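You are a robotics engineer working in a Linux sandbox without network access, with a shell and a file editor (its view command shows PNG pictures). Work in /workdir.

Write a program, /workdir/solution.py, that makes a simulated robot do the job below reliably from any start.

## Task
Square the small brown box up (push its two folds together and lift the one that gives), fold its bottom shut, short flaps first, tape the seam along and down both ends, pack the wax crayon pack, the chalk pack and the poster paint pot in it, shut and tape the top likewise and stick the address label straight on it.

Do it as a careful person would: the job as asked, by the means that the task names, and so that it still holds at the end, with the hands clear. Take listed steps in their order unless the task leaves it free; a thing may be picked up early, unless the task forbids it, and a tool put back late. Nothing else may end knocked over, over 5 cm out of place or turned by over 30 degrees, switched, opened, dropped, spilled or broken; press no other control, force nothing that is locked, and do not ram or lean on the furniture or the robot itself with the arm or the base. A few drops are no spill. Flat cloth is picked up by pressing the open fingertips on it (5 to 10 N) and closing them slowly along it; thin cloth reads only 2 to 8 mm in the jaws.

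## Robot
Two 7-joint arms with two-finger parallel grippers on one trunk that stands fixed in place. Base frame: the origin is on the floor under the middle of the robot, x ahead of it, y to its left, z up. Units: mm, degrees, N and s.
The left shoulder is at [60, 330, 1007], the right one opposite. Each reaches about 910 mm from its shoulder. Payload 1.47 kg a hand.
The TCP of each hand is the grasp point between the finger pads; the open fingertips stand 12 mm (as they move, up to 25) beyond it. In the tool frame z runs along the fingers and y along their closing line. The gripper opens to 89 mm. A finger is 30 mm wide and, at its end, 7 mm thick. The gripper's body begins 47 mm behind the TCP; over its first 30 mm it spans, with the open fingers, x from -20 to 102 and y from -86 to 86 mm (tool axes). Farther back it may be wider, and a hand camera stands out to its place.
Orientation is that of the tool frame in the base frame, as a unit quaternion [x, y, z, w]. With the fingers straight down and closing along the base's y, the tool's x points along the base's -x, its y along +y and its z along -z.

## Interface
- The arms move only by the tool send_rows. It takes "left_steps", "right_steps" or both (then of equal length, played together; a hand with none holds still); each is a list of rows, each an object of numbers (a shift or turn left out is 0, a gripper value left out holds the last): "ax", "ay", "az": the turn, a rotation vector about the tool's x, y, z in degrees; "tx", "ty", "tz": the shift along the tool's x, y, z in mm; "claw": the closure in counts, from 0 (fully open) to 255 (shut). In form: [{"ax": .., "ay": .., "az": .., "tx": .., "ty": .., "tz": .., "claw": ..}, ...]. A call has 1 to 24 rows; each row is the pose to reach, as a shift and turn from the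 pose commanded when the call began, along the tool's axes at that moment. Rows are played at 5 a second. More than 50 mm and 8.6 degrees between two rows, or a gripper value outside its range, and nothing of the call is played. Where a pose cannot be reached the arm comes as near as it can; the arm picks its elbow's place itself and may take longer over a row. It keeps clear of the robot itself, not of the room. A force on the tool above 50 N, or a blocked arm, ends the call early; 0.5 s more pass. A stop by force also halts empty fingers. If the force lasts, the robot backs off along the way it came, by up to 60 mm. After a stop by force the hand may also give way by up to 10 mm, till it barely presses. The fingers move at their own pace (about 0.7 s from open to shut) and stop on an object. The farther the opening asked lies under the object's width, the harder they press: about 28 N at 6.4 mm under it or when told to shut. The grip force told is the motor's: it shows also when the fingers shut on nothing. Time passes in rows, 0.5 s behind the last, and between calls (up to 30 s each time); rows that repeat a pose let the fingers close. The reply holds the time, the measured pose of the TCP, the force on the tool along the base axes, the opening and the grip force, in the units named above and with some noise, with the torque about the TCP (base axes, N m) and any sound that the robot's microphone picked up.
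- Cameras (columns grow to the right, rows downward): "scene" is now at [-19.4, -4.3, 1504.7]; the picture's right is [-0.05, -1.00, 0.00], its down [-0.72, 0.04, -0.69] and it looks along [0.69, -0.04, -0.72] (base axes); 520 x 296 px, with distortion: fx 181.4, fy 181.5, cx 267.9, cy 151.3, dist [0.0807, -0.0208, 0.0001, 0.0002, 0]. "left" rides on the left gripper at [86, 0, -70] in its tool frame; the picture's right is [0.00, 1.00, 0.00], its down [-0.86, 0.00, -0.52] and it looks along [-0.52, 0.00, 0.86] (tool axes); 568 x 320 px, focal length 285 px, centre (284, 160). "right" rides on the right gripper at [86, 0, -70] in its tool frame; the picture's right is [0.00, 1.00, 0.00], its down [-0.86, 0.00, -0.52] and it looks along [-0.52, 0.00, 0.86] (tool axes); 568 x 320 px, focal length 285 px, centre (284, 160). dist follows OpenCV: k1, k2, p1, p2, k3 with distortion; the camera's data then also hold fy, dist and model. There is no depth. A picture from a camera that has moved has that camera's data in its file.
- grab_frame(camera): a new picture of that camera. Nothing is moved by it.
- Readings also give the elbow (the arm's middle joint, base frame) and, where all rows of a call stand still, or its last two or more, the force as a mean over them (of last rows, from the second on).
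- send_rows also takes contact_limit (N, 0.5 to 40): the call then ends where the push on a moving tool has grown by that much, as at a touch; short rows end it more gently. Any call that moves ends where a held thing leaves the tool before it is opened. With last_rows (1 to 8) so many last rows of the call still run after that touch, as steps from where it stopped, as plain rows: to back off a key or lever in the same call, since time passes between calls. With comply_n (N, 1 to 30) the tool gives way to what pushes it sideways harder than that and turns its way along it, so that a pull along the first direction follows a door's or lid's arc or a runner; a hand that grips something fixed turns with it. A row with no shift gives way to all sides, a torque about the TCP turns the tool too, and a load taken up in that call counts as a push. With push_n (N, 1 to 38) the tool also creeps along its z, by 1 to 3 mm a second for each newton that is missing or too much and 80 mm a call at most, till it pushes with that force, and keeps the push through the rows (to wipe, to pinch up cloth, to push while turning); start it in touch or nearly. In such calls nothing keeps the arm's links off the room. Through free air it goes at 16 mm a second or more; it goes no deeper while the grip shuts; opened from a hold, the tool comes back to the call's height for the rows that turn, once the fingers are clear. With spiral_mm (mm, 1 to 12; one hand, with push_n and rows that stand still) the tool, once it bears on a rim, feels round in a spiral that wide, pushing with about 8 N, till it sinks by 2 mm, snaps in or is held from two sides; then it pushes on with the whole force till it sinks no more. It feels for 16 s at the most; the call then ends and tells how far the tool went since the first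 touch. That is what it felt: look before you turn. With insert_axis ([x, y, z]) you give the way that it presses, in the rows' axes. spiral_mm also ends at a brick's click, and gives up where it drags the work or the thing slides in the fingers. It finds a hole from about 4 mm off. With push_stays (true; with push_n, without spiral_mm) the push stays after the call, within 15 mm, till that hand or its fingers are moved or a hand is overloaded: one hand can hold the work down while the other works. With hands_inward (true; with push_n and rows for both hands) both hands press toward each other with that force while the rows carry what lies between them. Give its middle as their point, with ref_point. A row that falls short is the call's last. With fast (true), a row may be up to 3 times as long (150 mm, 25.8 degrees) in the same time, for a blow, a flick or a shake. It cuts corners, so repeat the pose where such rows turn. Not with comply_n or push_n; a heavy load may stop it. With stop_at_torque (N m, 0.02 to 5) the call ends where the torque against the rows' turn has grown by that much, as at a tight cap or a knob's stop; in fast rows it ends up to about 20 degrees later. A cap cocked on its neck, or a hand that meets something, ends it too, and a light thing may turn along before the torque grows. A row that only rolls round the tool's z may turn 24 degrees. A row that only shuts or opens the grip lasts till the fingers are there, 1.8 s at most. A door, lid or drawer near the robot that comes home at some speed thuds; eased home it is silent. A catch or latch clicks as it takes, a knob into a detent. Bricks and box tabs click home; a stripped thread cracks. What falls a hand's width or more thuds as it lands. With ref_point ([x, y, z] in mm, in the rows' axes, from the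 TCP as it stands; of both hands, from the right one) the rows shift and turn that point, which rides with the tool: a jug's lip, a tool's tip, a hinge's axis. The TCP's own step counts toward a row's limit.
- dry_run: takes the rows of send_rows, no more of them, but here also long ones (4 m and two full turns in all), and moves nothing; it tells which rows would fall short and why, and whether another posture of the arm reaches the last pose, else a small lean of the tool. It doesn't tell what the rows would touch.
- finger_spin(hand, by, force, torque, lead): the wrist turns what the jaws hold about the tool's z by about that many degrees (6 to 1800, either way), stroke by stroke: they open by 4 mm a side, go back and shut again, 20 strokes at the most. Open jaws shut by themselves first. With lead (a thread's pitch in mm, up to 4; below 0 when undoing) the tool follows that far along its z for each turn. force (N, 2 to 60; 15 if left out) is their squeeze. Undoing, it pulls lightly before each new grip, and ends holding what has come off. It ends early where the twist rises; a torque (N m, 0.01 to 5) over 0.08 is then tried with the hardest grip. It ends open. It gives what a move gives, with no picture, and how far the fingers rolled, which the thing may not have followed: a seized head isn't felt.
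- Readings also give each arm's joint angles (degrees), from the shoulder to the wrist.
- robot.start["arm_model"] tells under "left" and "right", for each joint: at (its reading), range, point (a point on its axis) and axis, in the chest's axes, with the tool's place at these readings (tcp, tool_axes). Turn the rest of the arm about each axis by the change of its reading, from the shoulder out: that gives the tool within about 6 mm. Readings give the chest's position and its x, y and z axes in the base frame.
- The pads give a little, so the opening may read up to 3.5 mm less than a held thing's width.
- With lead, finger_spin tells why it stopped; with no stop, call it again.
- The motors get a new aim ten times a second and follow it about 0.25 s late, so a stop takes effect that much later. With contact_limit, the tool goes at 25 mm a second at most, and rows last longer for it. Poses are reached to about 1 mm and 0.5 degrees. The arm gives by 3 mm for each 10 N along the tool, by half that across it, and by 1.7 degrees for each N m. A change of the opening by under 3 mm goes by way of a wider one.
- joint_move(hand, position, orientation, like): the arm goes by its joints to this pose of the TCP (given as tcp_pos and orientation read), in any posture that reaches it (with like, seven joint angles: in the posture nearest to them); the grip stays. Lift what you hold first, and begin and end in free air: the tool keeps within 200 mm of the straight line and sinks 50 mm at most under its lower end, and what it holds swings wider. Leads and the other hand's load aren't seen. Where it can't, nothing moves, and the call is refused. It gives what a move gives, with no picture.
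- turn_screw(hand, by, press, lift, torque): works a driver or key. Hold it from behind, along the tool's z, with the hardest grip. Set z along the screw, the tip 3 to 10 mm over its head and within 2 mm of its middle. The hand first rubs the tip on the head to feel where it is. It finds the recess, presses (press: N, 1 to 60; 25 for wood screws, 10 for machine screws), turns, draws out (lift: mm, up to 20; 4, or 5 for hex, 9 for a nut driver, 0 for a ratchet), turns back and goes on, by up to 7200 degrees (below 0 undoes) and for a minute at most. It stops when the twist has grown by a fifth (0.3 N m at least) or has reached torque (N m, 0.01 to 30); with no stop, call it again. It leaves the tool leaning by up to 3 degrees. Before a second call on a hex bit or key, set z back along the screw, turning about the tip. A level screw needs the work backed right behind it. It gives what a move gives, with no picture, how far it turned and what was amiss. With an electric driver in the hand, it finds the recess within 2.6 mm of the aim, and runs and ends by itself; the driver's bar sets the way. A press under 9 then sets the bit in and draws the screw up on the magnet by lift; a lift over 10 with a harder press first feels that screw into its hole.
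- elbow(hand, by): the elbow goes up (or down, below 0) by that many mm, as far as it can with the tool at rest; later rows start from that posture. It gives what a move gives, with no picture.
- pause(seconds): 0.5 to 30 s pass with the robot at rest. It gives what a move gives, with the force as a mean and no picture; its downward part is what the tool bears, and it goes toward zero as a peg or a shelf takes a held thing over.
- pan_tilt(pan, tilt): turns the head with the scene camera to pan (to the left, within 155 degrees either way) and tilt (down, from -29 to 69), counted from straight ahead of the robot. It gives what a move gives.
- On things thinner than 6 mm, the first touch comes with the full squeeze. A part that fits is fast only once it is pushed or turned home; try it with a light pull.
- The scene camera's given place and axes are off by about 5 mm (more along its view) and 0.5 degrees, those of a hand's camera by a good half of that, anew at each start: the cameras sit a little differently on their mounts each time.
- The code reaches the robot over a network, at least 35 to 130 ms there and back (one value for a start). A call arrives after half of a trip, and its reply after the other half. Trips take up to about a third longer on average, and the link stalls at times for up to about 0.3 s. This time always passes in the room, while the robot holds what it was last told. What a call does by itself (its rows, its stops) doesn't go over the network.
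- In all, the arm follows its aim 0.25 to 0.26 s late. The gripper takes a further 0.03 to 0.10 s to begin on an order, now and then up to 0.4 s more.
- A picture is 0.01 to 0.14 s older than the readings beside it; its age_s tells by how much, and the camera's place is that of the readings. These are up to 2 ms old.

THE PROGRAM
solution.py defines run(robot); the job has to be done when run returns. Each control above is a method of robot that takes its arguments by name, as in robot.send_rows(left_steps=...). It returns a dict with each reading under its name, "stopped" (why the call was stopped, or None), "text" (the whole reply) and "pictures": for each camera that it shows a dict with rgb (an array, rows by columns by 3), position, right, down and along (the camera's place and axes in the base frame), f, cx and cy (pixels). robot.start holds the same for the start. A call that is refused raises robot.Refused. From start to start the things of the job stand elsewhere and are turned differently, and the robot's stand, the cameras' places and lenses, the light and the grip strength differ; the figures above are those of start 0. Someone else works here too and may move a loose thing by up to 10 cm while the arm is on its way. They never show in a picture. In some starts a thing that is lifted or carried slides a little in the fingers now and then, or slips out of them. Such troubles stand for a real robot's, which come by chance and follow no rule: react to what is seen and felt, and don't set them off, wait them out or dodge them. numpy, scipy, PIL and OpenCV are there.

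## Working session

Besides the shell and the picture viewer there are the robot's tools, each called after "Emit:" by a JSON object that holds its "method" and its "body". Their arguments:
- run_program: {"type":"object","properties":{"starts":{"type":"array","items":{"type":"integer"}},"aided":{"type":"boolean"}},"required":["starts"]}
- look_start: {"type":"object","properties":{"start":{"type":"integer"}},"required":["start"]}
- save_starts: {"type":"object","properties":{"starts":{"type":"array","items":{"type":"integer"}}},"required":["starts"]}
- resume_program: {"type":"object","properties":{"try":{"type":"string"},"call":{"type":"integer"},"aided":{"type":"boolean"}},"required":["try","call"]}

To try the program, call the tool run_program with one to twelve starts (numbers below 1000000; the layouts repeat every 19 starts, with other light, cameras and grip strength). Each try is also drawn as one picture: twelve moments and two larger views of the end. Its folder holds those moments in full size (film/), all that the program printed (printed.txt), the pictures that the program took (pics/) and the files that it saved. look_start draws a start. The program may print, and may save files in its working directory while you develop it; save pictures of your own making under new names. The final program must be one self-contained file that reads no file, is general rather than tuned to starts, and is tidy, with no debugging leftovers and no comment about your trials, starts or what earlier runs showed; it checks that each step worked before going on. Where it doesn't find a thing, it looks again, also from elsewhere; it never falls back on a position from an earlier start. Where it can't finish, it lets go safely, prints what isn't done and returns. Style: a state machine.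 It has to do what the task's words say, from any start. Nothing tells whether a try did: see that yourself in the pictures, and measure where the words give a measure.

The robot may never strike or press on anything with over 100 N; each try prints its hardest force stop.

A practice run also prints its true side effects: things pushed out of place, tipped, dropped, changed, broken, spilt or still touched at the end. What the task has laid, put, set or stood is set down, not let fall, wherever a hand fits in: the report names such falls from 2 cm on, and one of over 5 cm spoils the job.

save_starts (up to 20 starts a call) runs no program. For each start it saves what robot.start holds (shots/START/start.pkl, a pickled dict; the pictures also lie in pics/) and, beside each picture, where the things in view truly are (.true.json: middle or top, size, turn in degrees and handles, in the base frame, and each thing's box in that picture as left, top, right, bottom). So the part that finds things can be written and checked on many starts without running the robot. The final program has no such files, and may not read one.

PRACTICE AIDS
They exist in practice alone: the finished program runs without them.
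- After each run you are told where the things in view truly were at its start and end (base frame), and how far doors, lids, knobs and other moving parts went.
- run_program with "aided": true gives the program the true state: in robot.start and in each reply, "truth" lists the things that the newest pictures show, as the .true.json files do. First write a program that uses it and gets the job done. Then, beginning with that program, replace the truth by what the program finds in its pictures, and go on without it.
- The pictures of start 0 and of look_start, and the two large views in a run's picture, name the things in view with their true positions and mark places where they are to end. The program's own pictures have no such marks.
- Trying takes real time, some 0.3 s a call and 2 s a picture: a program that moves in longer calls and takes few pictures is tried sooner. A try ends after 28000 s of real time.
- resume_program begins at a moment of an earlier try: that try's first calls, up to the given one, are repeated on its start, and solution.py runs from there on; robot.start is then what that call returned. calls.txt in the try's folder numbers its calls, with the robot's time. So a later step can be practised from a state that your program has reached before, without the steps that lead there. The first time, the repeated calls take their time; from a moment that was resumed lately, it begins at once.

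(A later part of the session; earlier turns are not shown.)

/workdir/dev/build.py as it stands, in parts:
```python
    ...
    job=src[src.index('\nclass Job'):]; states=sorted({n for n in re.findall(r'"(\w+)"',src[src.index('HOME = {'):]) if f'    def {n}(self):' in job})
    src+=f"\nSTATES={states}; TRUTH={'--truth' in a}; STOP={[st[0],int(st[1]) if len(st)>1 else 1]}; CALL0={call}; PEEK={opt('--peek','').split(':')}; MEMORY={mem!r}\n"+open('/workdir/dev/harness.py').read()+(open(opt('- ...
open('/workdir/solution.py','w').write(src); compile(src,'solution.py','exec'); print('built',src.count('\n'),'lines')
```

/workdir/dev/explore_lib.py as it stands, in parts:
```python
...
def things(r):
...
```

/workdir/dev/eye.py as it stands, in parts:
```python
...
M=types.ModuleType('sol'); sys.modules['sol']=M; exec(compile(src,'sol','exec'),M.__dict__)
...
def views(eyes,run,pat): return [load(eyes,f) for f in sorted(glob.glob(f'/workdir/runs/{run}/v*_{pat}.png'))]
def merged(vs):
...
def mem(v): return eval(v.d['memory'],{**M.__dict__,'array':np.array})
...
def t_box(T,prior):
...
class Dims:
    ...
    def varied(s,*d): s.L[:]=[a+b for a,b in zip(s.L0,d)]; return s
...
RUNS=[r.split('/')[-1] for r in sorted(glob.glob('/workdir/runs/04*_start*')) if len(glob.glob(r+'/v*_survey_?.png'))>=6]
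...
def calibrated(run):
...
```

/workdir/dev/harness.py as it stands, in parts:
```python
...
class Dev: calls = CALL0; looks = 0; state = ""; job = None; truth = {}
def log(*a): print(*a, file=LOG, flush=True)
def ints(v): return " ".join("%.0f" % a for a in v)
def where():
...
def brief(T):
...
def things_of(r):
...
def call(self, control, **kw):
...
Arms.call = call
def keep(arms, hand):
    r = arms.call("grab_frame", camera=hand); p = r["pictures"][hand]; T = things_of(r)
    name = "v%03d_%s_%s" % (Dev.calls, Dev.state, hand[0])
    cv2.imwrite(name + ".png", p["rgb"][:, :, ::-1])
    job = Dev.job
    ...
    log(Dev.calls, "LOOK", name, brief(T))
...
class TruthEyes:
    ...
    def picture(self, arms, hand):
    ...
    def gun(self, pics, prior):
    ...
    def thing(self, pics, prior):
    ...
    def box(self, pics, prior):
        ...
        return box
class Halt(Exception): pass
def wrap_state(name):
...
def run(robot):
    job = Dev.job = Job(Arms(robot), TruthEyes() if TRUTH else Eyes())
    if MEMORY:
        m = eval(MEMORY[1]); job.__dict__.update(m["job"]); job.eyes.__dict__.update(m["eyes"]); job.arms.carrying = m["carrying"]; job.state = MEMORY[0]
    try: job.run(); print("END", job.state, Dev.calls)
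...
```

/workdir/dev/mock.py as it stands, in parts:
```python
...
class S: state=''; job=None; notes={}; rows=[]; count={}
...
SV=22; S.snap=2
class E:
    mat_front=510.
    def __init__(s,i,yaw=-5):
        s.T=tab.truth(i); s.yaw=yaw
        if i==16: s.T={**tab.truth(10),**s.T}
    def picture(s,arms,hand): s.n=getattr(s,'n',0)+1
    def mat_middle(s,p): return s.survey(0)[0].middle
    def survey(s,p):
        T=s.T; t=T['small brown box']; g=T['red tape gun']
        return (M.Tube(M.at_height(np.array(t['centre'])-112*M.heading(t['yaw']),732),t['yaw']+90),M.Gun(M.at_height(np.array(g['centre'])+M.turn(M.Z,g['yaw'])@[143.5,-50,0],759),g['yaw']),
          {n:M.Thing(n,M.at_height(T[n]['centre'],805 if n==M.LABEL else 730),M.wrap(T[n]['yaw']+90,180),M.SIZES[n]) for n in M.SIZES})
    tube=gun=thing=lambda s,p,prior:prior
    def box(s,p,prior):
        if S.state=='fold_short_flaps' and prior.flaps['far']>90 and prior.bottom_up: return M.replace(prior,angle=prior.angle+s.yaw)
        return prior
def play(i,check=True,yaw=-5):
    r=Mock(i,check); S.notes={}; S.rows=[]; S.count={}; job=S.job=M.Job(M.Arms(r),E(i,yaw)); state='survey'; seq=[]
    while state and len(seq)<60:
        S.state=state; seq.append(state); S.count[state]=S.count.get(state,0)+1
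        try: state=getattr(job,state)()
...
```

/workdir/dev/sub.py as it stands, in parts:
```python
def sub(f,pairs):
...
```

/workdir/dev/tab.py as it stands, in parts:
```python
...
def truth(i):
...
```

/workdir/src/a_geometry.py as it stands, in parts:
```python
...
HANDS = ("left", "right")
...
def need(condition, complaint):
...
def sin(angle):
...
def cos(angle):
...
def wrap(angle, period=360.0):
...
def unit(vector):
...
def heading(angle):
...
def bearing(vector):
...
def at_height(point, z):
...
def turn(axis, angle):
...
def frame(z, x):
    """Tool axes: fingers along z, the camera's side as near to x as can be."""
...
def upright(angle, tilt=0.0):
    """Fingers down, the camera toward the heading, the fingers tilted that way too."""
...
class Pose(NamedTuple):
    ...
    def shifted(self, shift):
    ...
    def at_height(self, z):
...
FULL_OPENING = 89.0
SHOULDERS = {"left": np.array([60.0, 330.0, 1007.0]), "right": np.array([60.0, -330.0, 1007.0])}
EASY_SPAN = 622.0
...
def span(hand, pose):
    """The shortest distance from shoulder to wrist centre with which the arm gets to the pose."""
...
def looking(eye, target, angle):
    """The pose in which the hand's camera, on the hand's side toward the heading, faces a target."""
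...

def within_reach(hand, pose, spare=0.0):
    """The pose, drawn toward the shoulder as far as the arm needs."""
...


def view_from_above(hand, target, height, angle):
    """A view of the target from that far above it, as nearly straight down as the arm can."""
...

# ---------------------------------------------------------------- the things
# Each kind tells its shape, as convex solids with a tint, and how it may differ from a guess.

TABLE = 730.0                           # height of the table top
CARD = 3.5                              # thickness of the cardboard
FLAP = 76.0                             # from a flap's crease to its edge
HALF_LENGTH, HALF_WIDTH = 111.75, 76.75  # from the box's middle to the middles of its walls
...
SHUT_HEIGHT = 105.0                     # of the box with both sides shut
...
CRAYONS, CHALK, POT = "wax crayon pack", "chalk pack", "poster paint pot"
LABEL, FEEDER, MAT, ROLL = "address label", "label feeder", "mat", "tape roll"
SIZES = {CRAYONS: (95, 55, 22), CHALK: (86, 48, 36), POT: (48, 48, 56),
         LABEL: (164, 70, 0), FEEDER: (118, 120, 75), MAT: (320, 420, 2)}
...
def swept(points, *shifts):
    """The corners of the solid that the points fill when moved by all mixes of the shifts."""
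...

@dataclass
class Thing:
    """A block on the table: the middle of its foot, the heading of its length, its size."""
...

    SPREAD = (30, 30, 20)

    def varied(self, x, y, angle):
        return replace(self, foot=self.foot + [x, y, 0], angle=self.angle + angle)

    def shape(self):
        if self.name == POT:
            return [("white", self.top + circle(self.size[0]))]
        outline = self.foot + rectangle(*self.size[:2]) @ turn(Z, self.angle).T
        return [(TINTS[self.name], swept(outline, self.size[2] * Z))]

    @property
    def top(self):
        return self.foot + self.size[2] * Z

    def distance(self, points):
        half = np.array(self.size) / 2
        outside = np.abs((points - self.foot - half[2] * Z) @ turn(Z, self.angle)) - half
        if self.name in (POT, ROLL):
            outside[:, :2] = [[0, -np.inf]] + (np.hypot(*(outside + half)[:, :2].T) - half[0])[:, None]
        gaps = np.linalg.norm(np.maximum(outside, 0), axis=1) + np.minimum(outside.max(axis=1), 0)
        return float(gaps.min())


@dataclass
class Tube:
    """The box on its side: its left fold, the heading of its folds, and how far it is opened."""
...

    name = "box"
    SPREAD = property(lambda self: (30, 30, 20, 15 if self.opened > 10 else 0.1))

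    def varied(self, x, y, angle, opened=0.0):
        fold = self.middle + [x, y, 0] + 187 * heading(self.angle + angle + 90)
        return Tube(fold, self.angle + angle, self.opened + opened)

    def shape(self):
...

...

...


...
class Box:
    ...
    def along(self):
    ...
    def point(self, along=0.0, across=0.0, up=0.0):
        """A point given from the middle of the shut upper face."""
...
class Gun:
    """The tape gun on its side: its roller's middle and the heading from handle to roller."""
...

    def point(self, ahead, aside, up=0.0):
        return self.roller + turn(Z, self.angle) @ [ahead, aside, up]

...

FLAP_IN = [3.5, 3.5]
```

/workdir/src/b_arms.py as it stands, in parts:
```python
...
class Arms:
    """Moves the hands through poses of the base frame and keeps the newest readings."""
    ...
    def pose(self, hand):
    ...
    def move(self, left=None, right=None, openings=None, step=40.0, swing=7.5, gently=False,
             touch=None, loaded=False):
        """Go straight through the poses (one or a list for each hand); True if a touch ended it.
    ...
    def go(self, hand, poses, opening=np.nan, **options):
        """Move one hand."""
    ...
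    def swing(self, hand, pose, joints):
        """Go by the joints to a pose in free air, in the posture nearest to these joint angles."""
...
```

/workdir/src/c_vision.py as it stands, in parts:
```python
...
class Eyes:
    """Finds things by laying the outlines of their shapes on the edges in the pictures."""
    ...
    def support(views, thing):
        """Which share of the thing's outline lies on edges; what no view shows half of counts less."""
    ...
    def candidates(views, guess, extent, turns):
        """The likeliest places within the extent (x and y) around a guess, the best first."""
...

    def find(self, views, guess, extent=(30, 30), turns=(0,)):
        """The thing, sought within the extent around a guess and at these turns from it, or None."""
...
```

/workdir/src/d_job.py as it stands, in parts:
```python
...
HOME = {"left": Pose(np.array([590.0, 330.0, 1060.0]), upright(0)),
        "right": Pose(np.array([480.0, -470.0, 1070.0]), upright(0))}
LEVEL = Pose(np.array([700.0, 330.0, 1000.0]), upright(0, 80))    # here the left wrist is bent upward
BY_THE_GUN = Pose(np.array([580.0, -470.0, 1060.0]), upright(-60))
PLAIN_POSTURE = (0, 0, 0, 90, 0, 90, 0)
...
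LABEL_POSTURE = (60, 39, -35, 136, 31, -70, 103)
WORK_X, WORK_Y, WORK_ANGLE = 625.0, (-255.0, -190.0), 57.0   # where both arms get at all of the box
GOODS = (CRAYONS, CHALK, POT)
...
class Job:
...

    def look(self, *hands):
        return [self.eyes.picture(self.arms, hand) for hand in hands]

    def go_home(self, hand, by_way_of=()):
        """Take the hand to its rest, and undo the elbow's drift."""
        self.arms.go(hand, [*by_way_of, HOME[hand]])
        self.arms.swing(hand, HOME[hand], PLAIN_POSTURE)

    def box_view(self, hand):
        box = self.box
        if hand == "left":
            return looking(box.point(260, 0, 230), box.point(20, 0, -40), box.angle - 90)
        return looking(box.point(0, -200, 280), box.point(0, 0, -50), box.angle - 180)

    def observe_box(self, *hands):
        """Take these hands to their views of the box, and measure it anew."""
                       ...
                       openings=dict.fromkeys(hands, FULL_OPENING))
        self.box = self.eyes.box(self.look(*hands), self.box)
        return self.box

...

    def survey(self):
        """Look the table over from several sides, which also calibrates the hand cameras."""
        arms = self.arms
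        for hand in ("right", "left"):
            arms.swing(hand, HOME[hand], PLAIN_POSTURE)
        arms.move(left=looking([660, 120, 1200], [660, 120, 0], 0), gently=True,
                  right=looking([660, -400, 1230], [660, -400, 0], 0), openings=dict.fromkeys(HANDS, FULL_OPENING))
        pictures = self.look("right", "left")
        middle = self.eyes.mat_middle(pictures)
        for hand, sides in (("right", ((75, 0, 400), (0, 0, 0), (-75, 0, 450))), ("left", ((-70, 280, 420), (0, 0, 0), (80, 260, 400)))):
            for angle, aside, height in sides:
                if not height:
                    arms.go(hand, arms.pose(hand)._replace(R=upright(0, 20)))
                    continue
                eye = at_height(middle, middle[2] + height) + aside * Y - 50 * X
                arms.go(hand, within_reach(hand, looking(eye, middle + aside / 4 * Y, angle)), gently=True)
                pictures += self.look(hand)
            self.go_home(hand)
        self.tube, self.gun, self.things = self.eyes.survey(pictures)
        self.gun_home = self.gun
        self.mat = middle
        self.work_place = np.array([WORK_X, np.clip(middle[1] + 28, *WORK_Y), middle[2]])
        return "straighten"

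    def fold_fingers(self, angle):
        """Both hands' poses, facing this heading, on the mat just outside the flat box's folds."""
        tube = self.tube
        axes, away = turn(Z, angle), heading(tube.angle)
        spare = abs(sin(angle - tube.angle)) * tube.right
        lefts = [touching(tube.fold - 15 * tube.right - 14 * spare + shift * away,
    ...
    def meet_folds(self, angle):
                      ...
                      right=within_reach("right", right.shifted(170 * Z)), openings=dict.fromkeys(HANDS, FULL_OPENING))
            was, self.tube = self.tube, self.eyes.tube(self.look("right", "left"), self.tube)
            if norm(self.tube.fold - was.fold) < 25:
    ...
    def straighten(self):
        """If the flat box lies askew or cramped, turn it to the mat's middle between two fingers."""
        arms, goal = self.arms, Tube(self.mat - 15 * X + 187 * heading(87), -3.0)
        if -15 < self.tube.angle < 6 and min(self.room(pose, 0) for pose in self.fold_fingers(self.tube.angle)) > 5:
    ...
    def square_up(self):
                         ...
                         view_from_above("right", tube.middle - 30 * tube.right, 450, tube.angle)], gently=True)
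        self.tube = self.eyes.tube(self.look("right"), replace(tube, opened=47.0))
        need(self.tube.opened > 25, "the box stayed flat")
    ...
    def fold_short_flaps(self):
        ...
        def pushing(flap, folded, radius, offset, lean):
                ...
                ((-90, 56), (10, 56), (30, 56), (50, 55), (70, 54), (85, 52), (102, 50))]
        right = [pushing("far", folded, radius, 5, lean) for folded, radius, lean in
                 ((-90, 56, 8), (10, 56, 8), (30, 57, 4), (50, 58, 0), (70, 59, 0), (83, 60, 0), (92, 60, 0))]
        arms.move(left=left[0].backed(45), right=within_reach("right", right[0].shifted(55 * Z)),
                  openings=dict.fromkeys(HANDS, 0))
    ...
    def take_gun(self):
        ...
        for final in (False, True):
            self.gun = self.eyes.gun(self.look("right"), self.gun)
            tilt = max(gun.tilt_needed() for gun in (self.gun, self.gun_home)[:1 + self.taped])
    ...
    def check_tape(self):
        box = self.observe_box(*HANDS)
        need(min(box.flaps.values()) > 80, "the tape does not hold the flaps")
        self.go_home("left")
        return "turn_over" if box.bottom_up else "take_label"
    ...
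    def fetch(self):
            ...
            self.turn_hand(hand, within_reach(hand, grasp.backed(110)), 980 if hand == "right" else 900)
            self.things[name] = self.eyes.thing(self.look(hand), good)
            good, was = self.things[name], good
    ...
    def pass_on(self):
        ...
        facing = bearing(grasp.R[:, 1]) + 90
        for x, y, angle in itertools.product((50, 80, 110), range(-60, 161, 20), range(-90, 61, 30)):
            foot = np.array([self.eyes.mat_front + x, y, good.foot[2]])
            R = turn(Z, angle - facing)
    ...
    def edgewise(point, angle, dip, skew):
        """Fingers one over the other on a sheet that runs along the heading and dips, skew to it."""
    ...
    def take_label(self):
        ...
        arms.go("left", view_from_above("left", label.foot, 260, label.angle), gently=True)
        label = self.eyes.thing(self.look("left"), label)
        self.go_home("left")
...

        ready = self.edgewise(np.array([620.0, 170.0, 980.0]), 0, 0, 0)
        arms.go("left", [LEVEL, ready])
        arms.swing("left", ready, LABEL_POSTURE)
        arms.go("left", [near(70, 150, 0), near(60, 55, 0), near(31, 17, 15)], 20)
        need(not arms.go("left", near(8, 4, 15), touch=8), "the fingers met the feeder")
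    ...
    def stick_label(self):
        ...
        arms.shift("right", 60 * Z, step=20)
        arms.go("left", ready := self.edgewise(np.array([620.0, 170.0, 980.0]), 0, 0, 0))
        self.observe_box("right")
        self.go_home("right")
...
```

```bash
cd /workdir; cat dev/sub.py; cat > /tmp/s.py <<'E'
from sub import sub
import re
s=open('/workdir/src/a_geometry.py').read()
a=s.index("    def shape(self):\n        length, width = self.along"); b=s.index("    @property\n    def along(self):")
new='''    def shape(self):
        walls, skirt, flaps = [], [], []
        for flap, folded in self.flaps.items():
            crease, inward = self.crease(flap)
            if flap in ("far", "near"):
                half, inward = HALF_WIDTH - CARD / 2, turn(Z, self.shear) @ inward
            else:
                half = HALF_LENGTH - CARD / 2
                crease = crease - (inward @ self.across) * HALF_WIDTH * sin(self.shear) * self.along

            def sheet(start, way, inset):
                edge, through = (half - inset) * np.cross(Z, inward), CARD * np.cross(unit(way), np.cross(inward, Z))
                return swept(start - edge - through / 2, 2 * edge, through, way)

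            k = flap in ("far", "near")
            walls.append(sheet(self.point(0, 0, -2) + at_height(crease - self.foot, 0), -101 * Z, DIM[0]))
            skirt.append(sheet(at_height(crease, self.foot[2] + 4 * k), FLAP * Z, DIM[1 + k]))
            flaps.append(sheet(crease, (FLAP + DIM[3]) * (inward * sin(folded) + Z * cos(folded)), DIM[1 + k]))
        return [("brown", solid) for solid in [np.vstack(walls), *[np.vstack(skirt)] * self.bottom_up, *flaps]]

'''
s=s[:a]+new+s[b:]
s=s.replace("FLAP_IN = [3.5, 3.5]","DIM = [0, 2, 2, 0]")
open('/workdir/src/a_geometry.py','w').write(s)
E
dev/py /tmp/s.py; cat > dev/f2.py <<'E'
from eye import *
pats=('fold_short_flaps_?','turn_over_r','spread_flaps_r','pack_r','fold_long_flaps_r','check_tape_?')
out=[]
for run in RUNS:
    e=calibrated(run)
    for pat in pats[:4]:
        for v in views(e,run,pat):
            if 'small brown box' not in v.truth: continue
            m=mem(v); prior=m['job']['box']
            if prior is None or abs(v.truth['small brown box']['tilt']-90)>1: continue
            b=t_box(v.truth,prior); M.DIM[:]=[0,2,2,0]
            r=e.fit([v],[b,Dims(M.DIM,(3,5,5,3))],reaches=(4,3,2))
            out.append(list(M.DIM)); d=r[0].foot-b.foot
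            print(v.file[14:-4],np.array(M.DIM),'d %.1f %.1f a %.1f s %.1f'%(d@b.along,d@b.across,r[0].angle-b.angle,r[0].shear-b.shear),'sup %.2f'%e.support([v],r[0]))
print(np.median(out,axis=0))
E
dev/py dev/f2.py | tail -50
```

```text
def sub(f,pairs):
    s=open(f).read()
    for a,b in pairs:
        assert s.count(a)==1,(s.count(a),a)
        s=s.replace(a,b)
    open(f,'w').write(s)
041_start9/v056_fold_short_flaps_r [-0.1  3.8  2.4  0.8] d -0.0 -1.4 a 0.0 s 0.4 sup 0.95
041_start9/v065_fold_short_flaps_l [2.  5.6 7.1 0.6] d 1.3 0.6 a 0.7 s 0.2 sup 0.84
042_start0/v055_fold_short_flaps_l [1.1 5.4 4.4 0.3] d 2.3 -0.0 a -0.2 s 0.4 sup 0.90
042_start0/v056_fold_short_flaps_r [-0.3  3.   1.9  0.4] d 1.0 -0.7 a -0.1 s 0.3 sup 0.86
042_start0/v065_fold_short_flaps_l [0.6 4.7 2.4 0.4] d 1.5 1.2 a -0.1 s -0.2 sup 0.83
042_start9/v055_fold_short_flaps_l [ 2.3  6.1  5.4 -0.2] d 2.5 0.4 a 0.1 s 0.8 sup 0.81
042_start9/v056_fold_short_flaps_r [-0.   3.   2.7  0.7] d 1.1 -1.0 a 0.3 s -0.0 sup 0.95
042_start9/v065_fold_short_flaps_l [1.7 5.6 5.3 0.1] d 1.0 0.6 a -0.1 s 0.4 sup 0.80
043_start0/v055_fold_short_flaps_l [ 1.   5.   4.1 -0.2] d 2.3 0.7 a -0.3 s 0.3 sup 0.91
043_start0/v056_fold_short_flaps_r [-0.6  3.2  1.8  0.4] d 0.7 0.1 a -0.4 s 0.4 sup 0.88
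043_start0/v065_fold_short_flaps_l [0.8 4.3 3.4 1. ] d 2.3 1.0 a 0.5 s -0.1 sup 0.84
043_start0/v252_fold_short_flaps_l [-1.3  2.9  3.9  0.4] d 0.6 0.6 a -0.5 s -0.0 sup 0.79
043_start0/v253_fold_short_flaps_r [-0.4  2.2  5.3 -0.4] d 1.0 -0.0 a -0.4 s 0.2 sup 0.90
043_start0/v262_fold_short_flaps_l [-1.4  2.   2.   1.3] d -1.3 1.1 a 0.8 s -0.1 sup 0.81
043_start0/v154_turn_over_r [-0.4  2.4  3.1 -0. ] d -0.5 -0.5 a 0.3 s 0.5 sup 0.93
043_start0/v164_spread_flaps_r [-0.5  2.2  4.9 -0.5] d 1.1 -0.2 a -0.4 s 0.2 sup 0.88
043_start0/v184_pack_r [-0.7  2.1  5.  -0.1] d 1.2 -0.0 a -0.4 s 0.2 sup 0.91
043_start0/v216_pack_r [-0.5  2.5  5.  -0.5] d 1.4 -0.1 a -0.4 s 0.2 sup 0.90
043_start0/v250_pack_r [-0.6  2.1  4.4 -0.4] d 0.9 0.2 a -0.5 s 0.2 sup 0.96
043_start1/v055_fold_short_flaps_l [ 3.2  7.1  5.9 -0. ] d 1.9 -0.3 a -0.0 s 1.1 sup 0.93
043_start1/v056_fold_short_flaps_r [-0.4  3.6  2.4  0.5] d 0.2 -1.4 a -0.2 s 0.2 sup 0.82
043_start1/v065_fold_short_flaps_l [2.1 6.5 6.8 1.3] d 1.8 -0.1 a 0.2 s 0.7 sup 0.80
043_start9/v055_fold_short_flaps_l [ 2.4  6.3  5.6 -0.3] d 1.0 0.1 a 0.0 s 0.7 sup 0.84
043_start9/v056_fold_short_flaps_r [0.  3.5 2.5 1. ] d 0.6 -0.8 a 0.0 s 0.3 sup 0.95
043_start9/v065_fold_short_flaps_l [2.  6.  6.4 0.2] d 1.3 0.2 a 0.5 s 0.7 sup 0.80
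044_start0/v061_fold_short_flaps_l [0.6 5.1 4.4 0.5] d 2.1 0.5 a 0.0 s 0.5 sup 0.89
044_start0/v062_fold_short_flaps_r [-0.3  3.1  1.8  0.6] d 0.9 0.0 a 0.2 s 0.2 sup 0.89
044_start0/v071_fold_short_flaps_l [0.4 4.3 3.4 0.9] d 1.0 1.5 a -0.0 s -0.0 sup 0.86
044_start0/v166_turn_over_r [-0.5  2.1  2.7  0.4] d 1.4 -0.3 a 0.2 s 0.9 sup 0.88
044_start0/v176_spread_flaps_r [-0.5  2.2  4.7 -0.4] d -0.4 -0.3 a 0.3 s 0.3 sup 0.83
044_start0/v196_pack_r [-0.8  2.4  6.7 -0.3] d -0.2 -0.1 a 0.3 s 0.4 sup 0.92
044_start0/v222_pack_r [0. 2. 2. 0.] d 0.0 0.0 a 0.0 s 0.0 sup 0.00
045_start0/v061_fold_short_flaps_l [0.7 5.  4.3 0.5] d 1.8 0.8 a -0.2 s 0.4 sup 0.88
045_start0/v062_fold_short_flaps_r [-0.7  2.7  1.9  0.5] d 0.5 -0.2 a -0.1 s 0.4 sup 0.90
045_start0/v071_fold_short_flaps_l [0.5 4.5 4.  0.9] d 1.8 1.9 a 0.8 s 0.1 sup 0.82
045_start0/v164_turn_over_r [-0.6  2.4  3.1 -0.1] d 0.4 -0.0 a -0.0 s 0.5 sup 0.92
045_start0/v174_spread_flaps_r [-0.4  2.4  5.9 -0.1] d -0.6 -0.6 a 0.1 s 0.3 sup 0.84
045_start0/v186_pack_r [-1.5  2.7  1.8 -0.5] d -0.5 1.5 a 0.1 s 0.6 sup 0.40
046_start5/v071_fold_short_flaps_l [ 1.   5.2  4.5 -0.9] d 0.4 -0.4 a 0.0 s 0.5 sup 0.85
046_start5/v072_fold_short_flaps_r [-0.1  2.4  2.5  1.9] d 0.7 -2.5 a -0.1 s 0.3 sup 0.75
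046_start5/v081_fold_short_flaps_l [0.5 4.5 5.1 0.1] d 0.0 0.6 a 0.5 s 0.2 sup 0.83
046_start5/v301_fold_short_flaps_l [-0.8  2.9  4.4 -0.2] d -1.0 0.2 a -0.3 s 0.1 sup 0.78
046_start5/v302_fold_short_flaps_r [-0.4  2.9  5.4  0.1] d -0.2 -1.4 a -0.1 s 0.1 sup 0.78
046_start5/v311_fold_short_flaps_l [-0.4  2.5  2.   0.8] d -1.5 1.3 a 0.2 s 0.2 sup 0.78
046_start5/v187_turn_over_r [-0.1  2.6  4.7 -0.1] d -0.5 -1.9 a -0.3 s 0.3 sup 0.83
046_start5/v197_spread_flaps_r [-0.3  2.6  5.4 -0.1] d 0.2 -1.3 a -0.1 s 0.2 sup 0.76
046_start5/v219_pack_r [-0.5  2.8  5.3 -0.1] d 0.3 -1.6 a -0.1 s 0.2 sup 0.80
046_start5/v251_pack_r [-0.3  2.9  5.3 -0. ] d 0.2 -1.2 a -0.2 s 0.2 sup 0.80
046_start5/v295_pack_r [-0.2  2.9  5.6  0.2] d 0.1 -1.5 a -0.2 s 0.2 sup 0.78
[-0.1  2.9  4.4  0.1]
```

```bash
cd /workdir; cat > dev/f3.py <<'E'
from eye import *
import collections
groups={'short1 lr':[], 'short2 l':[], 'open r':[], 'shut r':[], 'shut lr':[]}
for run in RUNS:
    e=calibrated(run)
    vs=views(e,run,'fold_short_flaps_?')
    for k in range(0,len(vs),3):
        groups['short1 lr'].append((e,vs[k:k+2]))
        if vs[k+2:k+3]: groups['short2 l'].append((e,vs[k+2:k+3]))
    for pat in('turn_over_r','spread_flaps_r','pack_r'): groups['open r']+=[(e,[v]) for v in views(e,run,pat)]
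    groups['shut r']+=[(e,[v]) for v in views(e,run,'fold_long_flaps_r')]
    vs=views(e,run,'check_tape_?'); groups['shut lr']+=[(e,vs[k:k+2]) for k in range(0,len(vs),2)]
def evaluate(tag,verbose=False):
    print(tag)
    for g,L in groups.items():
        o=[]
        for e,vs in L:
            T=merged(vs); prior=mem(vs[0])['job']['box']
            if 'small brown box' not in T or prior is None or abs(T['small brown box']['tilt']-90)>1: continue
            for v in vs: v.tints={}
            b=t_box(T,prior); r=e.fit(vs,[b.varied(3,-3,1)])[0]; d=r.foot-b.foot; s=e.support(vs,r)
            row=[d@b.along,d@b.across,r.angle-b.angle,r.shear-b.shear,*[r.flaps[k]-b.flaps[k] for k in b.flaps],10*s]
            if verbose: print('   ',vs[0].file[14:-4],np.array(row))
            if s>.5: o.append(row)
        o=np.array(o); print(' ',g,len(o),'mean',o.mean(0),'sd',o.std(0))
if __name__=='__main__':
    for D in([0,2.5,3,0],[0,3,4.5,0]):
        M.DIM[:]=D; evaluate(D)
E
dev/py dev/f3.py
```

```text
[0, 2.5, 3, 0]
  short1 lr 12 mean [ 0.5 -0.3 -0.4  0.4  0.1 -1.  -1.4  0.3  8.5] sd [0.6 0.7 0.2 0.2 0.4 0.4 0.5 0.3 0.4]
  short2 l 12 mean [ 0.   1.5  0.5 -0.3  0.   0.   0.  -0.1  8.2] sd [1.  0.8 0.4 0.5 0.  0.  0.7 0.5 0.3]
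  open r 15 mean [-0.  -0.6 -0.   0.2  0.2 -0.7 -4.2  0.4  8.6] sd [0.8 0.6 0.3 0.3 0.4 0.4 0.9 0.4 0.6]
  shut r 12 mean [ 1.   0.7  0.1  1.2  0.   0.  -0.  -0.   9.7] sd [0.7 0.8 0.3 0.5 0.  0.  0.  0.  0.2]
  shut lr 6 mean [ 0.5 -0.1  0.1  0.6  0.   0.  -1.7 -1.9  9.1] sd [0.8 0.7 0.3 0.3 0.  0.  2.3 1.9 0.2]
[0, 3, 4.5, 0]
  short1 lr 12 mean [ 0.5 -0.3 -0.3  0.6 -0.  -1.  -1.3  0.2  8.6] sd [0.7 0.5 0.1 0.2 0.4 0.5 0.4 0.3 0.4]
  short2 l 12 mean [ 0.1  1.4  0.5 -0.2  0.   0.  -0.1 -0.3  8.2] sd [0.9 0.6 0.4 0.3 0.  0.  0.6 0.5 0.3]
  open r 15 mean [ 0.1 -0.7 -0.1  0.2 -0.2 -0.6 -4.2  0.2  8.6] sd [0.6 0.6 0.2 0.2 0.4 0.2 0.8 0.4 0.6]
  shut r 12 mean [ 1.1  0.7  0.1  1.1  0.   0.  -0.  -0.   9.7] sd [0.8 0.8 0.3 0.5 0.  0.  0.  0.  0.2]
  shut lr 6 mean [ 0.5 -0.1  0.1  0.6  0.   0.  -1.8 -2.5  9.1] sd [0.9 0.6 0.3 0.3 0.  0.  2.5 1.8 0.2]
```

```bash
cd /workdir; cat > /tmp/s.py <<'E'
from sub import sub
f='/workdir/src/a_geometry.py'
s=open(f).read()
a=s.index("    def shape(self):\n        walls, skirt"); b=s.index("    @property\n    def along(self):")
new='''    def shape(self):
        walls, lower_flaps, upper_flaps = [], [], []
        for flap, folded in self.flaps.items():
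            crease, inward = self.crease(flap)
            if flap in ("far", "near"):
                half, inward = HALF_WIDTH - CARD / 2, turn(Z, self.shear) @ inward
            else:
                half = HALF_LENGTH - CARD / 2
                crease = crease - (inward @ self.across) * HALF_WIDTH * sin(self.shear) * self.along
            edge, top = np.cross(Z, inward), self.point()[2]
            walls.append(card(at_height(crease, top - 2), half * edge, (4 - SHUT_HEIGHT) * Z))
            lower_flaps.append(card(at_height(crease, self.foot[2] + top - 2 - crease[2]), (half - 3) * edge, FLAP * Z))
            upper_flaps.append(card(crease, (half - 3) * edge, FLAP * (inward * sin(folded) + Z * cos(folded))))
        return [("brown", solid) for solid in [np.vstack(walls), *[np.vstack(lower_flaps)] * self.bottom_up, *upper_flaps]]

    @property
    def middle(self):
        return self.foot

'''
s=s[:a]+new+s[b:]
s=s.replace("\nDIM = [0, 2, 2, 0]\n","").replace("\nDIM = [0, 2, 2, 0]","")
open(f,'w').write(s)
sub(f,[('''@dataclass
class Thing:''','''def card(middle, half_edge, way):
    """The corners of a piece of cardboard that runs some way from the middle of one edge."""
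    through = CARD * unit(np.cross(half_edge, way))
    return swept(middle - half_edge - through / 2, 2 * half_edge, through, way)


@dataclass
class Thing:'''),
('''    SPREAD = (30, 30, 20)

    def varied(self, x, y, angle):
        return replace(self, foot''','''    SPREAD = (30, 30, 20)
    TURNS = property(lambda self: (0,) if self.name in (POT, MAT) else range(-84, 96, 12))

    def varied(self, x, y, angle):
        return replace(self, foot'''),
('''    @property
    def top(self):''','''    @property
    def middle(self):
        return self.foot

    @property
    def top(self):'''),
('''else 0.1))
''','''else 0.1))
    TURNS = range(-45, 46, 5)
'''),
('''    name = "box"

    @property
    def SPREAD''','''    name = "box"
    TURNS = range(-30, 31, 6)

    @property
    def SPREAD'''),
('''    SPREAD = (30, 30, 20)

    def varied(self, x, y, angle):
        roller = self.point(-140, 40) + [x, y, 0]''','''    SPREAD = (30, 30, 20)
    TURNS = range(-48, 49, 8)

    def varied(self, x, y, angle):
        roller = self.middle + [x, y, 0]'''),
('''    def point(self, ahead, aside, up=0.0):''','''    @property
    def middle(self):
        return self.point(-140, 40)

    def point(self, ahead, aside, up=0.0):'''),
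('''# Each kind tells its shape, as convex solids with a tint, and how it may differ from a guess.''',
'''# Each kind tells its shape, as convex solids with a tint, how far it may differ from a good
# guess (SPREAD, for each argument of varied) and which turns to try on a poor one (TURNS).'''),
])
f='/workdir/src/c_vision.py'
s=open(f).read()
a=s.index("    def find(self")
s=s[:a]+'''    def best_fit(self, views, guess, extent):
        """The support and the fit of the thing, sought near the guess and then within the extent."""
        fits = []
        for within, turns in (((24, 24), (0,)), (extent, guess.TURNS)):
            for start in self.candidates(views, guess, within, turns)[:3]:
                fit = self.fit(views, [start])[0]
                fits.append((self.support(views, fit), fit))
            best = max(fits, key=lambda pair: pair[0])
            if best[0] > 0.78:
                break
        return best

    def find(self, views, guess, extent=(140, 140)):
        """The thing as the views show it, or None."""
        support, fit = self.best_fit(views, guess, extent)
        return fit if support > 0.6 else None
'''
open(f,'w').write(s)

f='/workdir/src/d_job.py'
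s=open(f).read()
a=s.index("    def look(self"); b=s.index("    def go_home")
s=s[:a]+'''    def look(self, *hands):
        return [self.eyes.view(self.arms, hand) for hand in hands]

    def seek(self, hand, views, guess, extent=(140, 140)):
        """Find a thing in the views or, failing that, with this hand's camera from other places."""
        angle = bearing(self.arms.pose(hand).R[:, 1]) + 90
        elsewhere = [guess.middle + shift for shift in (0 * X, 110 * Y, -110 * Y, -110 * X)]
        while not (found := self.eyes.find(views, guess, extent)):
            need(elsewhere, f"the {guess.name} is nowhere to be seen")
            view = view_from_above(hand, at_height(elsewhere.pop(0), TABLE), 480, angle)
            self.arms.go(hand, [within_reach(hand, self.arms.pose(hand).at_height(view.p[2])), view], gently=True)
            views = self.look(hand)
        return found

'''+s[b:]
a=s.index("    def survey(self"); b=s.index("    def fold_fingers")
s=s[:a]+'''    def survey(self):
        """Look the table over; views of the flat box from several sides calibrate the hand cameras."""
        arms, eyes = self.arms, self.eyes
        for hand in ("right", "left"):
            arms.swing(hand, HOME[hand], PLAIN_POSTURE)
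        arms.move(left=looking([660, 120, 1200], [660, 120, 0], 0), gently=True,
                  right=looking([660, -400, 1230], [660, -400, 0], 0), openings=dict.fromkeys(HANDS, FULL_OPENING))
        views = overview = self.look("right", "left")
        tube = self.seek("right", overview[:1], Tube(np.array([690, -80, TABLE + 2]), 0), (90, 180))
        for hand, sides in (("right", ((75, 0), (-75, 0))), ("left", ((-70, 270), (80, 270)))):
            for angle, aside in sides:
                view = looking(tube.middle + [-50, aside, 420], tube.middle + aside / 4 * Y, angle)
                arms.go(hand, [arms.pose(hand)._replace(R=upright(0, 20)), within_reach(hand, view)], gently=True)
                views = views + self.look(hand)
            self.go_home(hand)
        mat = eyes.best_fit(overview, Thing(MAT, at_height(tube.middle, TABLE), 0, SIZES[MAT]), (80, 80))[1]
        self.mat, self.tube = eyes.fit(views, [mat, tube], calibrate=True)
        self.work_place = np.array([max(WORK_X, self.mat.foot[0] - 75), np.clip(self.mat.foot[1] + 28, *WORK_Y), self.mat.top[2]])

        beside_mat = Gun(np.array([860, self.mat.foot[1] - 330, TABLE + 29]), 15)
        self.gun = self.gun_home = self.seek("right", overview[:1], beside_mat, (150, 120))
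        for name in (*GOODS, LABEL):
            guess = Thing(name, np.array([730, 130, TABLE + (name == LABEL) * SIZES[FEEDER][2]]), 0, SIZES[name])
            self.things[name] = self.seek("left", overview, guess, (220, 260))
        label = self.things[LABEL]
        self.things[FEEDER] = Thing(FEEDER, at_height(label.foot, TABLE), label.angle, SIZES[FEEDER])
        return "straighten"

'''+s[b:]
open(f,'w').write(s)
sub(f,[('self.box = self.eyes.box(self.look(*hands), self.box)','self.box = self.seek(hands[-1], self.look(*hands), self.box)'),
('self.eyes.tube(self.look("right", "left"), self.tube)','self.seek("right", self.look("right", "left"), self.tube)'),
('Tube(self.mat - 15 * X','Tube(self.mat.top - 15 * X'),
('self.eyes.tube(self.look("right"), replace(tube, opened=47.0))','self.seek("right", self.look("right"), replace(tube, opened=47.0))'),
('self.eyes.gun(self.look("right"), self.gun)','self.seek("right", self.look("right"), self.gun)'),
('self.eyes.thing(self.look(hand), good)','self.seek(hand, self.look(hand), good)'),
('for x, y, angle in itertools.product((50, 80, 110),','for x, y, angle in itertools.product((-117, -87, -57),'),
('self.eyes.mat_front + x','self.mat.foot[0] + x'),
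('self.eyes.thing(self.look("left"), label)','self.seek("left", self.look("left"), label)'),
])

f='/workdir/dev/harness.py'
s=open(f).read()
a=s.index("def keep("); b=s.index("class Halt")
s=s[:a]+'''def picture(arms, hand):
    r = arms.call("grab_frame", camera=hand); p = r["pictures"][hand]; T = things_of(r)
    name = "v%03d_%s_%s" % (Dev.calls, Dev.state, hand[0])
    cv2.imwrite(name + ".png", p["rgb"][:, :, ::-1])
    pickle.dump(dict(cam={k: v for k, v in p.items() if k != "rgb"}, hand=hand, truth=T, line=where(), memory=memory(Dev.job),
                     readings={k: v for k, v in arms.readings.items() if k.startswith(HANDS)}), open(name + ".pkl", "wb"))
    log(Dev.calls, "LOOK", name, brief(T)); Dev.truth = {**Dev.truth, **T}
    return p
Arms.picture = keep = picture
def memory(job):
    with np.printoptions(precision=4, floatmode="maxprec", threshold=10**6):
        return repr(dict(job={k: v for k, v in job.__dict__.items() if k not in ("arms", "eyes")}, mounts=job.eyes.mounts, carrying=job.arms.carrying))
def error(fit):
    T = Dev.truth; pre = "small brown box"
    t = T.get({"box": pre, "tape gun": "red tape gun"}.get(fit.name, fit.name))
    if t is None: return ""
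    c = np.array(t["centre"])
    if isinstance(fit, (Tube, Box)):
        th = ([T[pre + n]["now"] for n in (" right wall", " left wall") if pre + n in T] + [90])[0]
    if isinstance(fit, Tube): d = [*(fit.fold - c + 112 * heading(t["yaw"]))[:2], wrap(fit.angle - t["yaw"] - 90), fit.opened - th]
    elif isinstance(fit, Box):
        s = 1 if fit.bottom_up else -1; a = t["yaw"] + 90; e = fit.foot - c - s * HALF_WIDTH * heading(a + s * (th - 90))
        d = [e @ fit.along, e @ fit.across, wrap(fit.angle - a), fit.shear - s * (th - 90)]
    elif isinstance(fit, Gun): d = [*(fit.roller - c - turn(Z, t["yaw"]) @ [143.5, -50, 0])[:2], wrap(fit.angle - t["yaw"])]
    else: d = [*(fit.foot - c)[:2], 0 if fit.name == POT else wrap(fit.angle - t["yaw"] - 90, 180)]
    return "err " + " ".join("%.1f" % v for v in d) + (" BIG" if np.abs(d).max() > 4 else "")
_best = Eyes.best_fit
def best_fit(self, views, guess, extent):
    t0 = time.process_time(); s, fit = _best(self, views, guess, extent)
    more = "shear %.1f flaps %s" % (fit.shear, ints(fit.flaps.values())) if isinstance(fit, Box) else "opened %.0f" % fit.opened if isinstance(fit, Tube) else ""
    log(Dev.calls, "SEE", fit.name, "sup %.2f" % s, ints(fit.middle), "a%.1f" % fit.angle, more, error(fit), "cpu %.1f" % (time.process_time() - t0))
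    return s, fit
Eyes.best_fit = best_fit
'''+s[b:]
s=s.replace("TruthEyes() if TRUTH else Eyes()","Eyes()").replace('job.eyes.__dict__.update(m["eyes"])','job.eyes.mounts[:] = m["mounts"]')
open(f,'w').write(s)

f='/workdir/dev/mock.py'
s=open(f).read()
a=s.index("class E:"); b=s.index("def play(")
s=s[:a]+'''MATY={}
class E:
    def __init__(s,i,yaw=-5):
        s.T=T=tab.truth(i); s.yaw=yaw; s.n=0
        if i==16: s.T=T={**tab.truth(10),**s.T}
        t=T['small brown box']; g=T['red tape gun']
        s.first={n:M.Thing(n,M.at_height(T[n]['centre'],805 if n==M.LABEL else 730),M.wrap(T[n]['yaw']+90,180),M.SIZES[n]) for n in (*M.GOODS,M.LABEL)}
        s.first['box']=M.Tube(M.at_height(np.array(t['centre'])-112*M.heading(t['yaw']),732),t['yaw']+90)
        s.first['tape gun']=M.Gun(M.at_height(np.array(g['centre'])+M.turn(M.Z,g['yaw'])@[143.5,-50,0],759),g['yaw'])
        s.first[M.MAT]=M.Thing(M.MAT,np.array([727. if i in(7,13) else 677.5,MATY.get(i,s.first['box'].middle[1]),730]),0,M.SIZES[M.MAT])
    def view(s,arms,hand): s.n+=1
    def fit(s,views,things,**k): return things
    def best_fit(s,views,prior,extent=0): return 1,s.find(views,prior)
    def find(s,views,prior,extent=0):
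        if S.state=='survey': return s.first[prior.name]
        if S.state=='fold_short_flaps' and prior.flaps['far']>90 and prior.bottom_up: return M.replace(prior,angle=prior.angle+s.yaw)
        return prior
    def __getattr__(s,n): return lambda *a,**k:1
'''+s[b:]
open(f,'w').write(s)
E
dev/py /tmp/s.py && dev/py dev/f3.py 2>&1 | tail -3; cat > dev/f4.py <<'E'
from f3 import *
evaluate('now')
E
dev/py dev/f4.py; time dev/py dev/mock.py 7 13 4
```

```text
    M.DIM[:]=D; evaluate(D)
    ^^^^^
AttributeError: module 'sol' has no attribute 'DIM'
now
  short1 lr 12 mean [ 0.7 -0.4 -0.3  0.4  0.  -1.  -1.4  0.3  8.6] sd [0.6 0.7 0.2 0.2 0.4 0.4 0.5 0.4 0.4]
  short2 l 12 mean [ 0.1  1.3  0.5 -0.1  0.   0.  -0.2 -0.3  8.2] sd [0.9 0.6 0.4 0.3 0.  0.  0.6 0.5 0.2]
  open r 15 mean [-0.  -0.6 -0.   0.2  0.2 -0.7 -4.1  0.1  8.6] sd [0.7 0.6 0.2 0.3 0.3 0.2 0.9 0.4 0.5]
  shut r 12 mean [ 1.1  0.7  0.1  1.2  0.   0.  -0.  -0.   9.7] sd [0.7 0.8 0.4 0.5 0.  0.  0.  0.  0.2]
  shut lr 6 mean [ 0.5 -0.1  0.1  0.6  0.   0.  -1.9 -2.4  9.1] sd [0.9 0.6 0.4 0.3 0.  0.  2.5 1.7 0.1]
== 7 t 916 calls 388 pics 46 relays 3 guns 4 y -237.86058147591564
   fold_short_flaps1 r span 648 L1034 
   fold_short_flaps1 r sv 10 L1034 [  3.  55.   2.  30.  -7.  89. 127.]
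   fold_short_flaps1 hands 20 L1040 
   lay_gun1 r table -6 L1187 
   lay_gun2 r table -6 L1187 
   turn_over1 l table -1 L1227 
   turn_over1 l sv 17 L1247 [-37.   8.  43. 133.  26. -19. -26.]
   fetch1 l chalk pack 5 L1328 
   pass_on1 l table -9 L1362 
   pass_on2 l table -4 L1362 
   fold_short_flaps2 hands 20 L1040 
   lay_gun3 r table -6 L1187 
   lay_gun4 r table -6 L1187 
   take_label1 l label feeder 6 L1419 
== 13 t 844 calls 355 pics 40 relays 3 guns 2 y -248.95431202643215
   fold_short_flaps1 r span 648 L1034 
   fold_short_flaps1 r sv 12 L1034 [  2.  54.   2.  31.  -6.  88. 126.]
   fold_short_flaps1 hands 20 L1040 
   lay_gun1 r table -6 L1187 
   turn_over1 l table -1 L1227 
   turn_over1 l sv 17 L1247 [-37.   8.  43. 133.  26. -19. -26.]
   pass_on1 l table -9 L1362 
   pass_on2 l table -4 L1362 
   fetch6 l sv 17 L1317 [ 97.  -2. -82. 116.  -8.  48.  19.]
   fold_short_flaps2 hands 20 L1040 
   lay_gun2 r table -6 L1187 
   take_label1 l label feeder 6 L1419 
== 4 t 858 calls 354 pics 41 relays 2 guns 2 y -255.0
   straighten1 l poster paint pot 3 L923 
   fold_short_flaps1 hands 20 L1040 
   lay_gun1 r table -6 L1187 
   turn_over1 l sv 17 L1247 [-37.   8.  44. 133.  26. -19. -26.]
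   pass_on1 l table -9 L1362 
   pass_on2 l table -4 L1362 
   fold_short_flaps2 hands 20 L1040 
   lay_gun2 r table -6 L1187 
   take_label1 l label feeder 6 L1419 
real	0m43.899s
user	0m43.789s
sys	0m0.089s
```

```bash
cd /workdir; cat > /tmp/s.py <<'E'
from sub import sub
f='/workdir/src/d_job.py'
sub(f,[('''        right = [pushing("far", folded, radius, 5, lean) for folded, radius, lean in
                 ((-90, 56, 8), (10, 56, 8), (30, 57, 4), (50, 58, 0), (70, 59, 0), (83, 60, 0), (92, 60, 0))]
''','''        right = [reachable("right", (pushing("far", folded, radius, 5, lean) for lean in range(least, 30, 2)))
                 for folded, radius, least in
                 ((-90, 56, 8), (10, 56, 8), (30, 57, 4), (50, 58, 0), (70, 59, 0), (83, 60, 0), (92, 60, 0))]
'''),
('''        need(min(box.flaps.values()) > 80, "the tape does not hold the flaps")
''','''        self.arms.go("right", reachable("right", (looking(box.point(along, -190, 130), box.point(-70, 0, -30), box.angle - 160)
                                                  for along in range(-260, -150, 10))), gently=True)
        self.look("right")
        self.arms.go("right", self.box_view("right"))
'''),
('''        arms.go("left", ready := self.edgewise(np.array([620.0, 170.0, 980.0]), 0, 0, 0))
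''','''        arms.go("left", EDGEWISE)
'''),
('''        ready = self.edgewise(np.array([620.0, 170.0, 980.0]), 0, 0, 0)
        arms.go("left", [LEVEL, ready])
        arms.swing("left", ready, LABEL_POSTURE)
''','''        arms.go("left", [LEVEL, EDGEWISE])
        arms.swing("left", EDGEWISE, LABEL_POSTURE)
'''),
('''BY_THE_GUN =''','''EDGEWISE = Pose(np.array([620.0, 170.0, 980.0]), frame(X, Y))
BY_THE_GUN ='''),
])
f='/workdir/src/a_geometry.py'
s=open(f).read()
a=s.index("def within_reach"); b=s.index("# ---------------------------------------------------------------- the things")
s=s[:a]+'''def reachable(hand, poses, spare=0.0):
    """The first of the poses that the arm reaches with ease."""
    pose = next((pose for pose in poses if span(hand, pose) < EASY_SPAN - spare), None)
    need(pose, f"the {hand} hand cannot reach far enough")
    return pose


def within_reach(hand, pose, spare=0.0):
    """The pose, drawn toward the shoulder as far as the arm needs."""
    inward = unit(at_height(SHOULDERS[hand] - pose.p, 0))
    return reachable(hand, (pose.shifted(step * inward) for step in range(0, 900, 5)), spare)


def view_from_above(hand, target, height, angle):
    """A view of the target from that far above it, as nearly straight down as the arm can."""
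    inward = unit(at_height(SHOULDERS[hand] - target, 0))
    return reachable(hand, (looking(target + height * Z + step * inward, target, angle) for step in range(0, 900, 15)))


'''+s[b:]
open(f,'w').write(s)
E
dev/py /tmp/s.py && dev/py dev/mock.py 7 2 -k && dev/py dev/build.py
```

```text
== 7 t 924 calls 392 pics 48 relays 3 guns 4 y -237.86058147591564
   turn_over1 l sv 17 L1257 [-37.   8.  43. 133.  26. -19. -26.]
== 2 t 888 calls 374 pics 45 relays 2 guns 4 y -230.7146023568809
   turn_over1 l j6 6 L1235 [ 50.  80.  12.  97.  11. -89. -13.]
   turn_over1 l sv 17 L1257 [-39.   8.  46. 133.  29. -19. -29.]
   pass_on1 l sv 6 L1370 [ 11.  29.  14. 109. -88.  -8.  70.]
built 1570 lines
```

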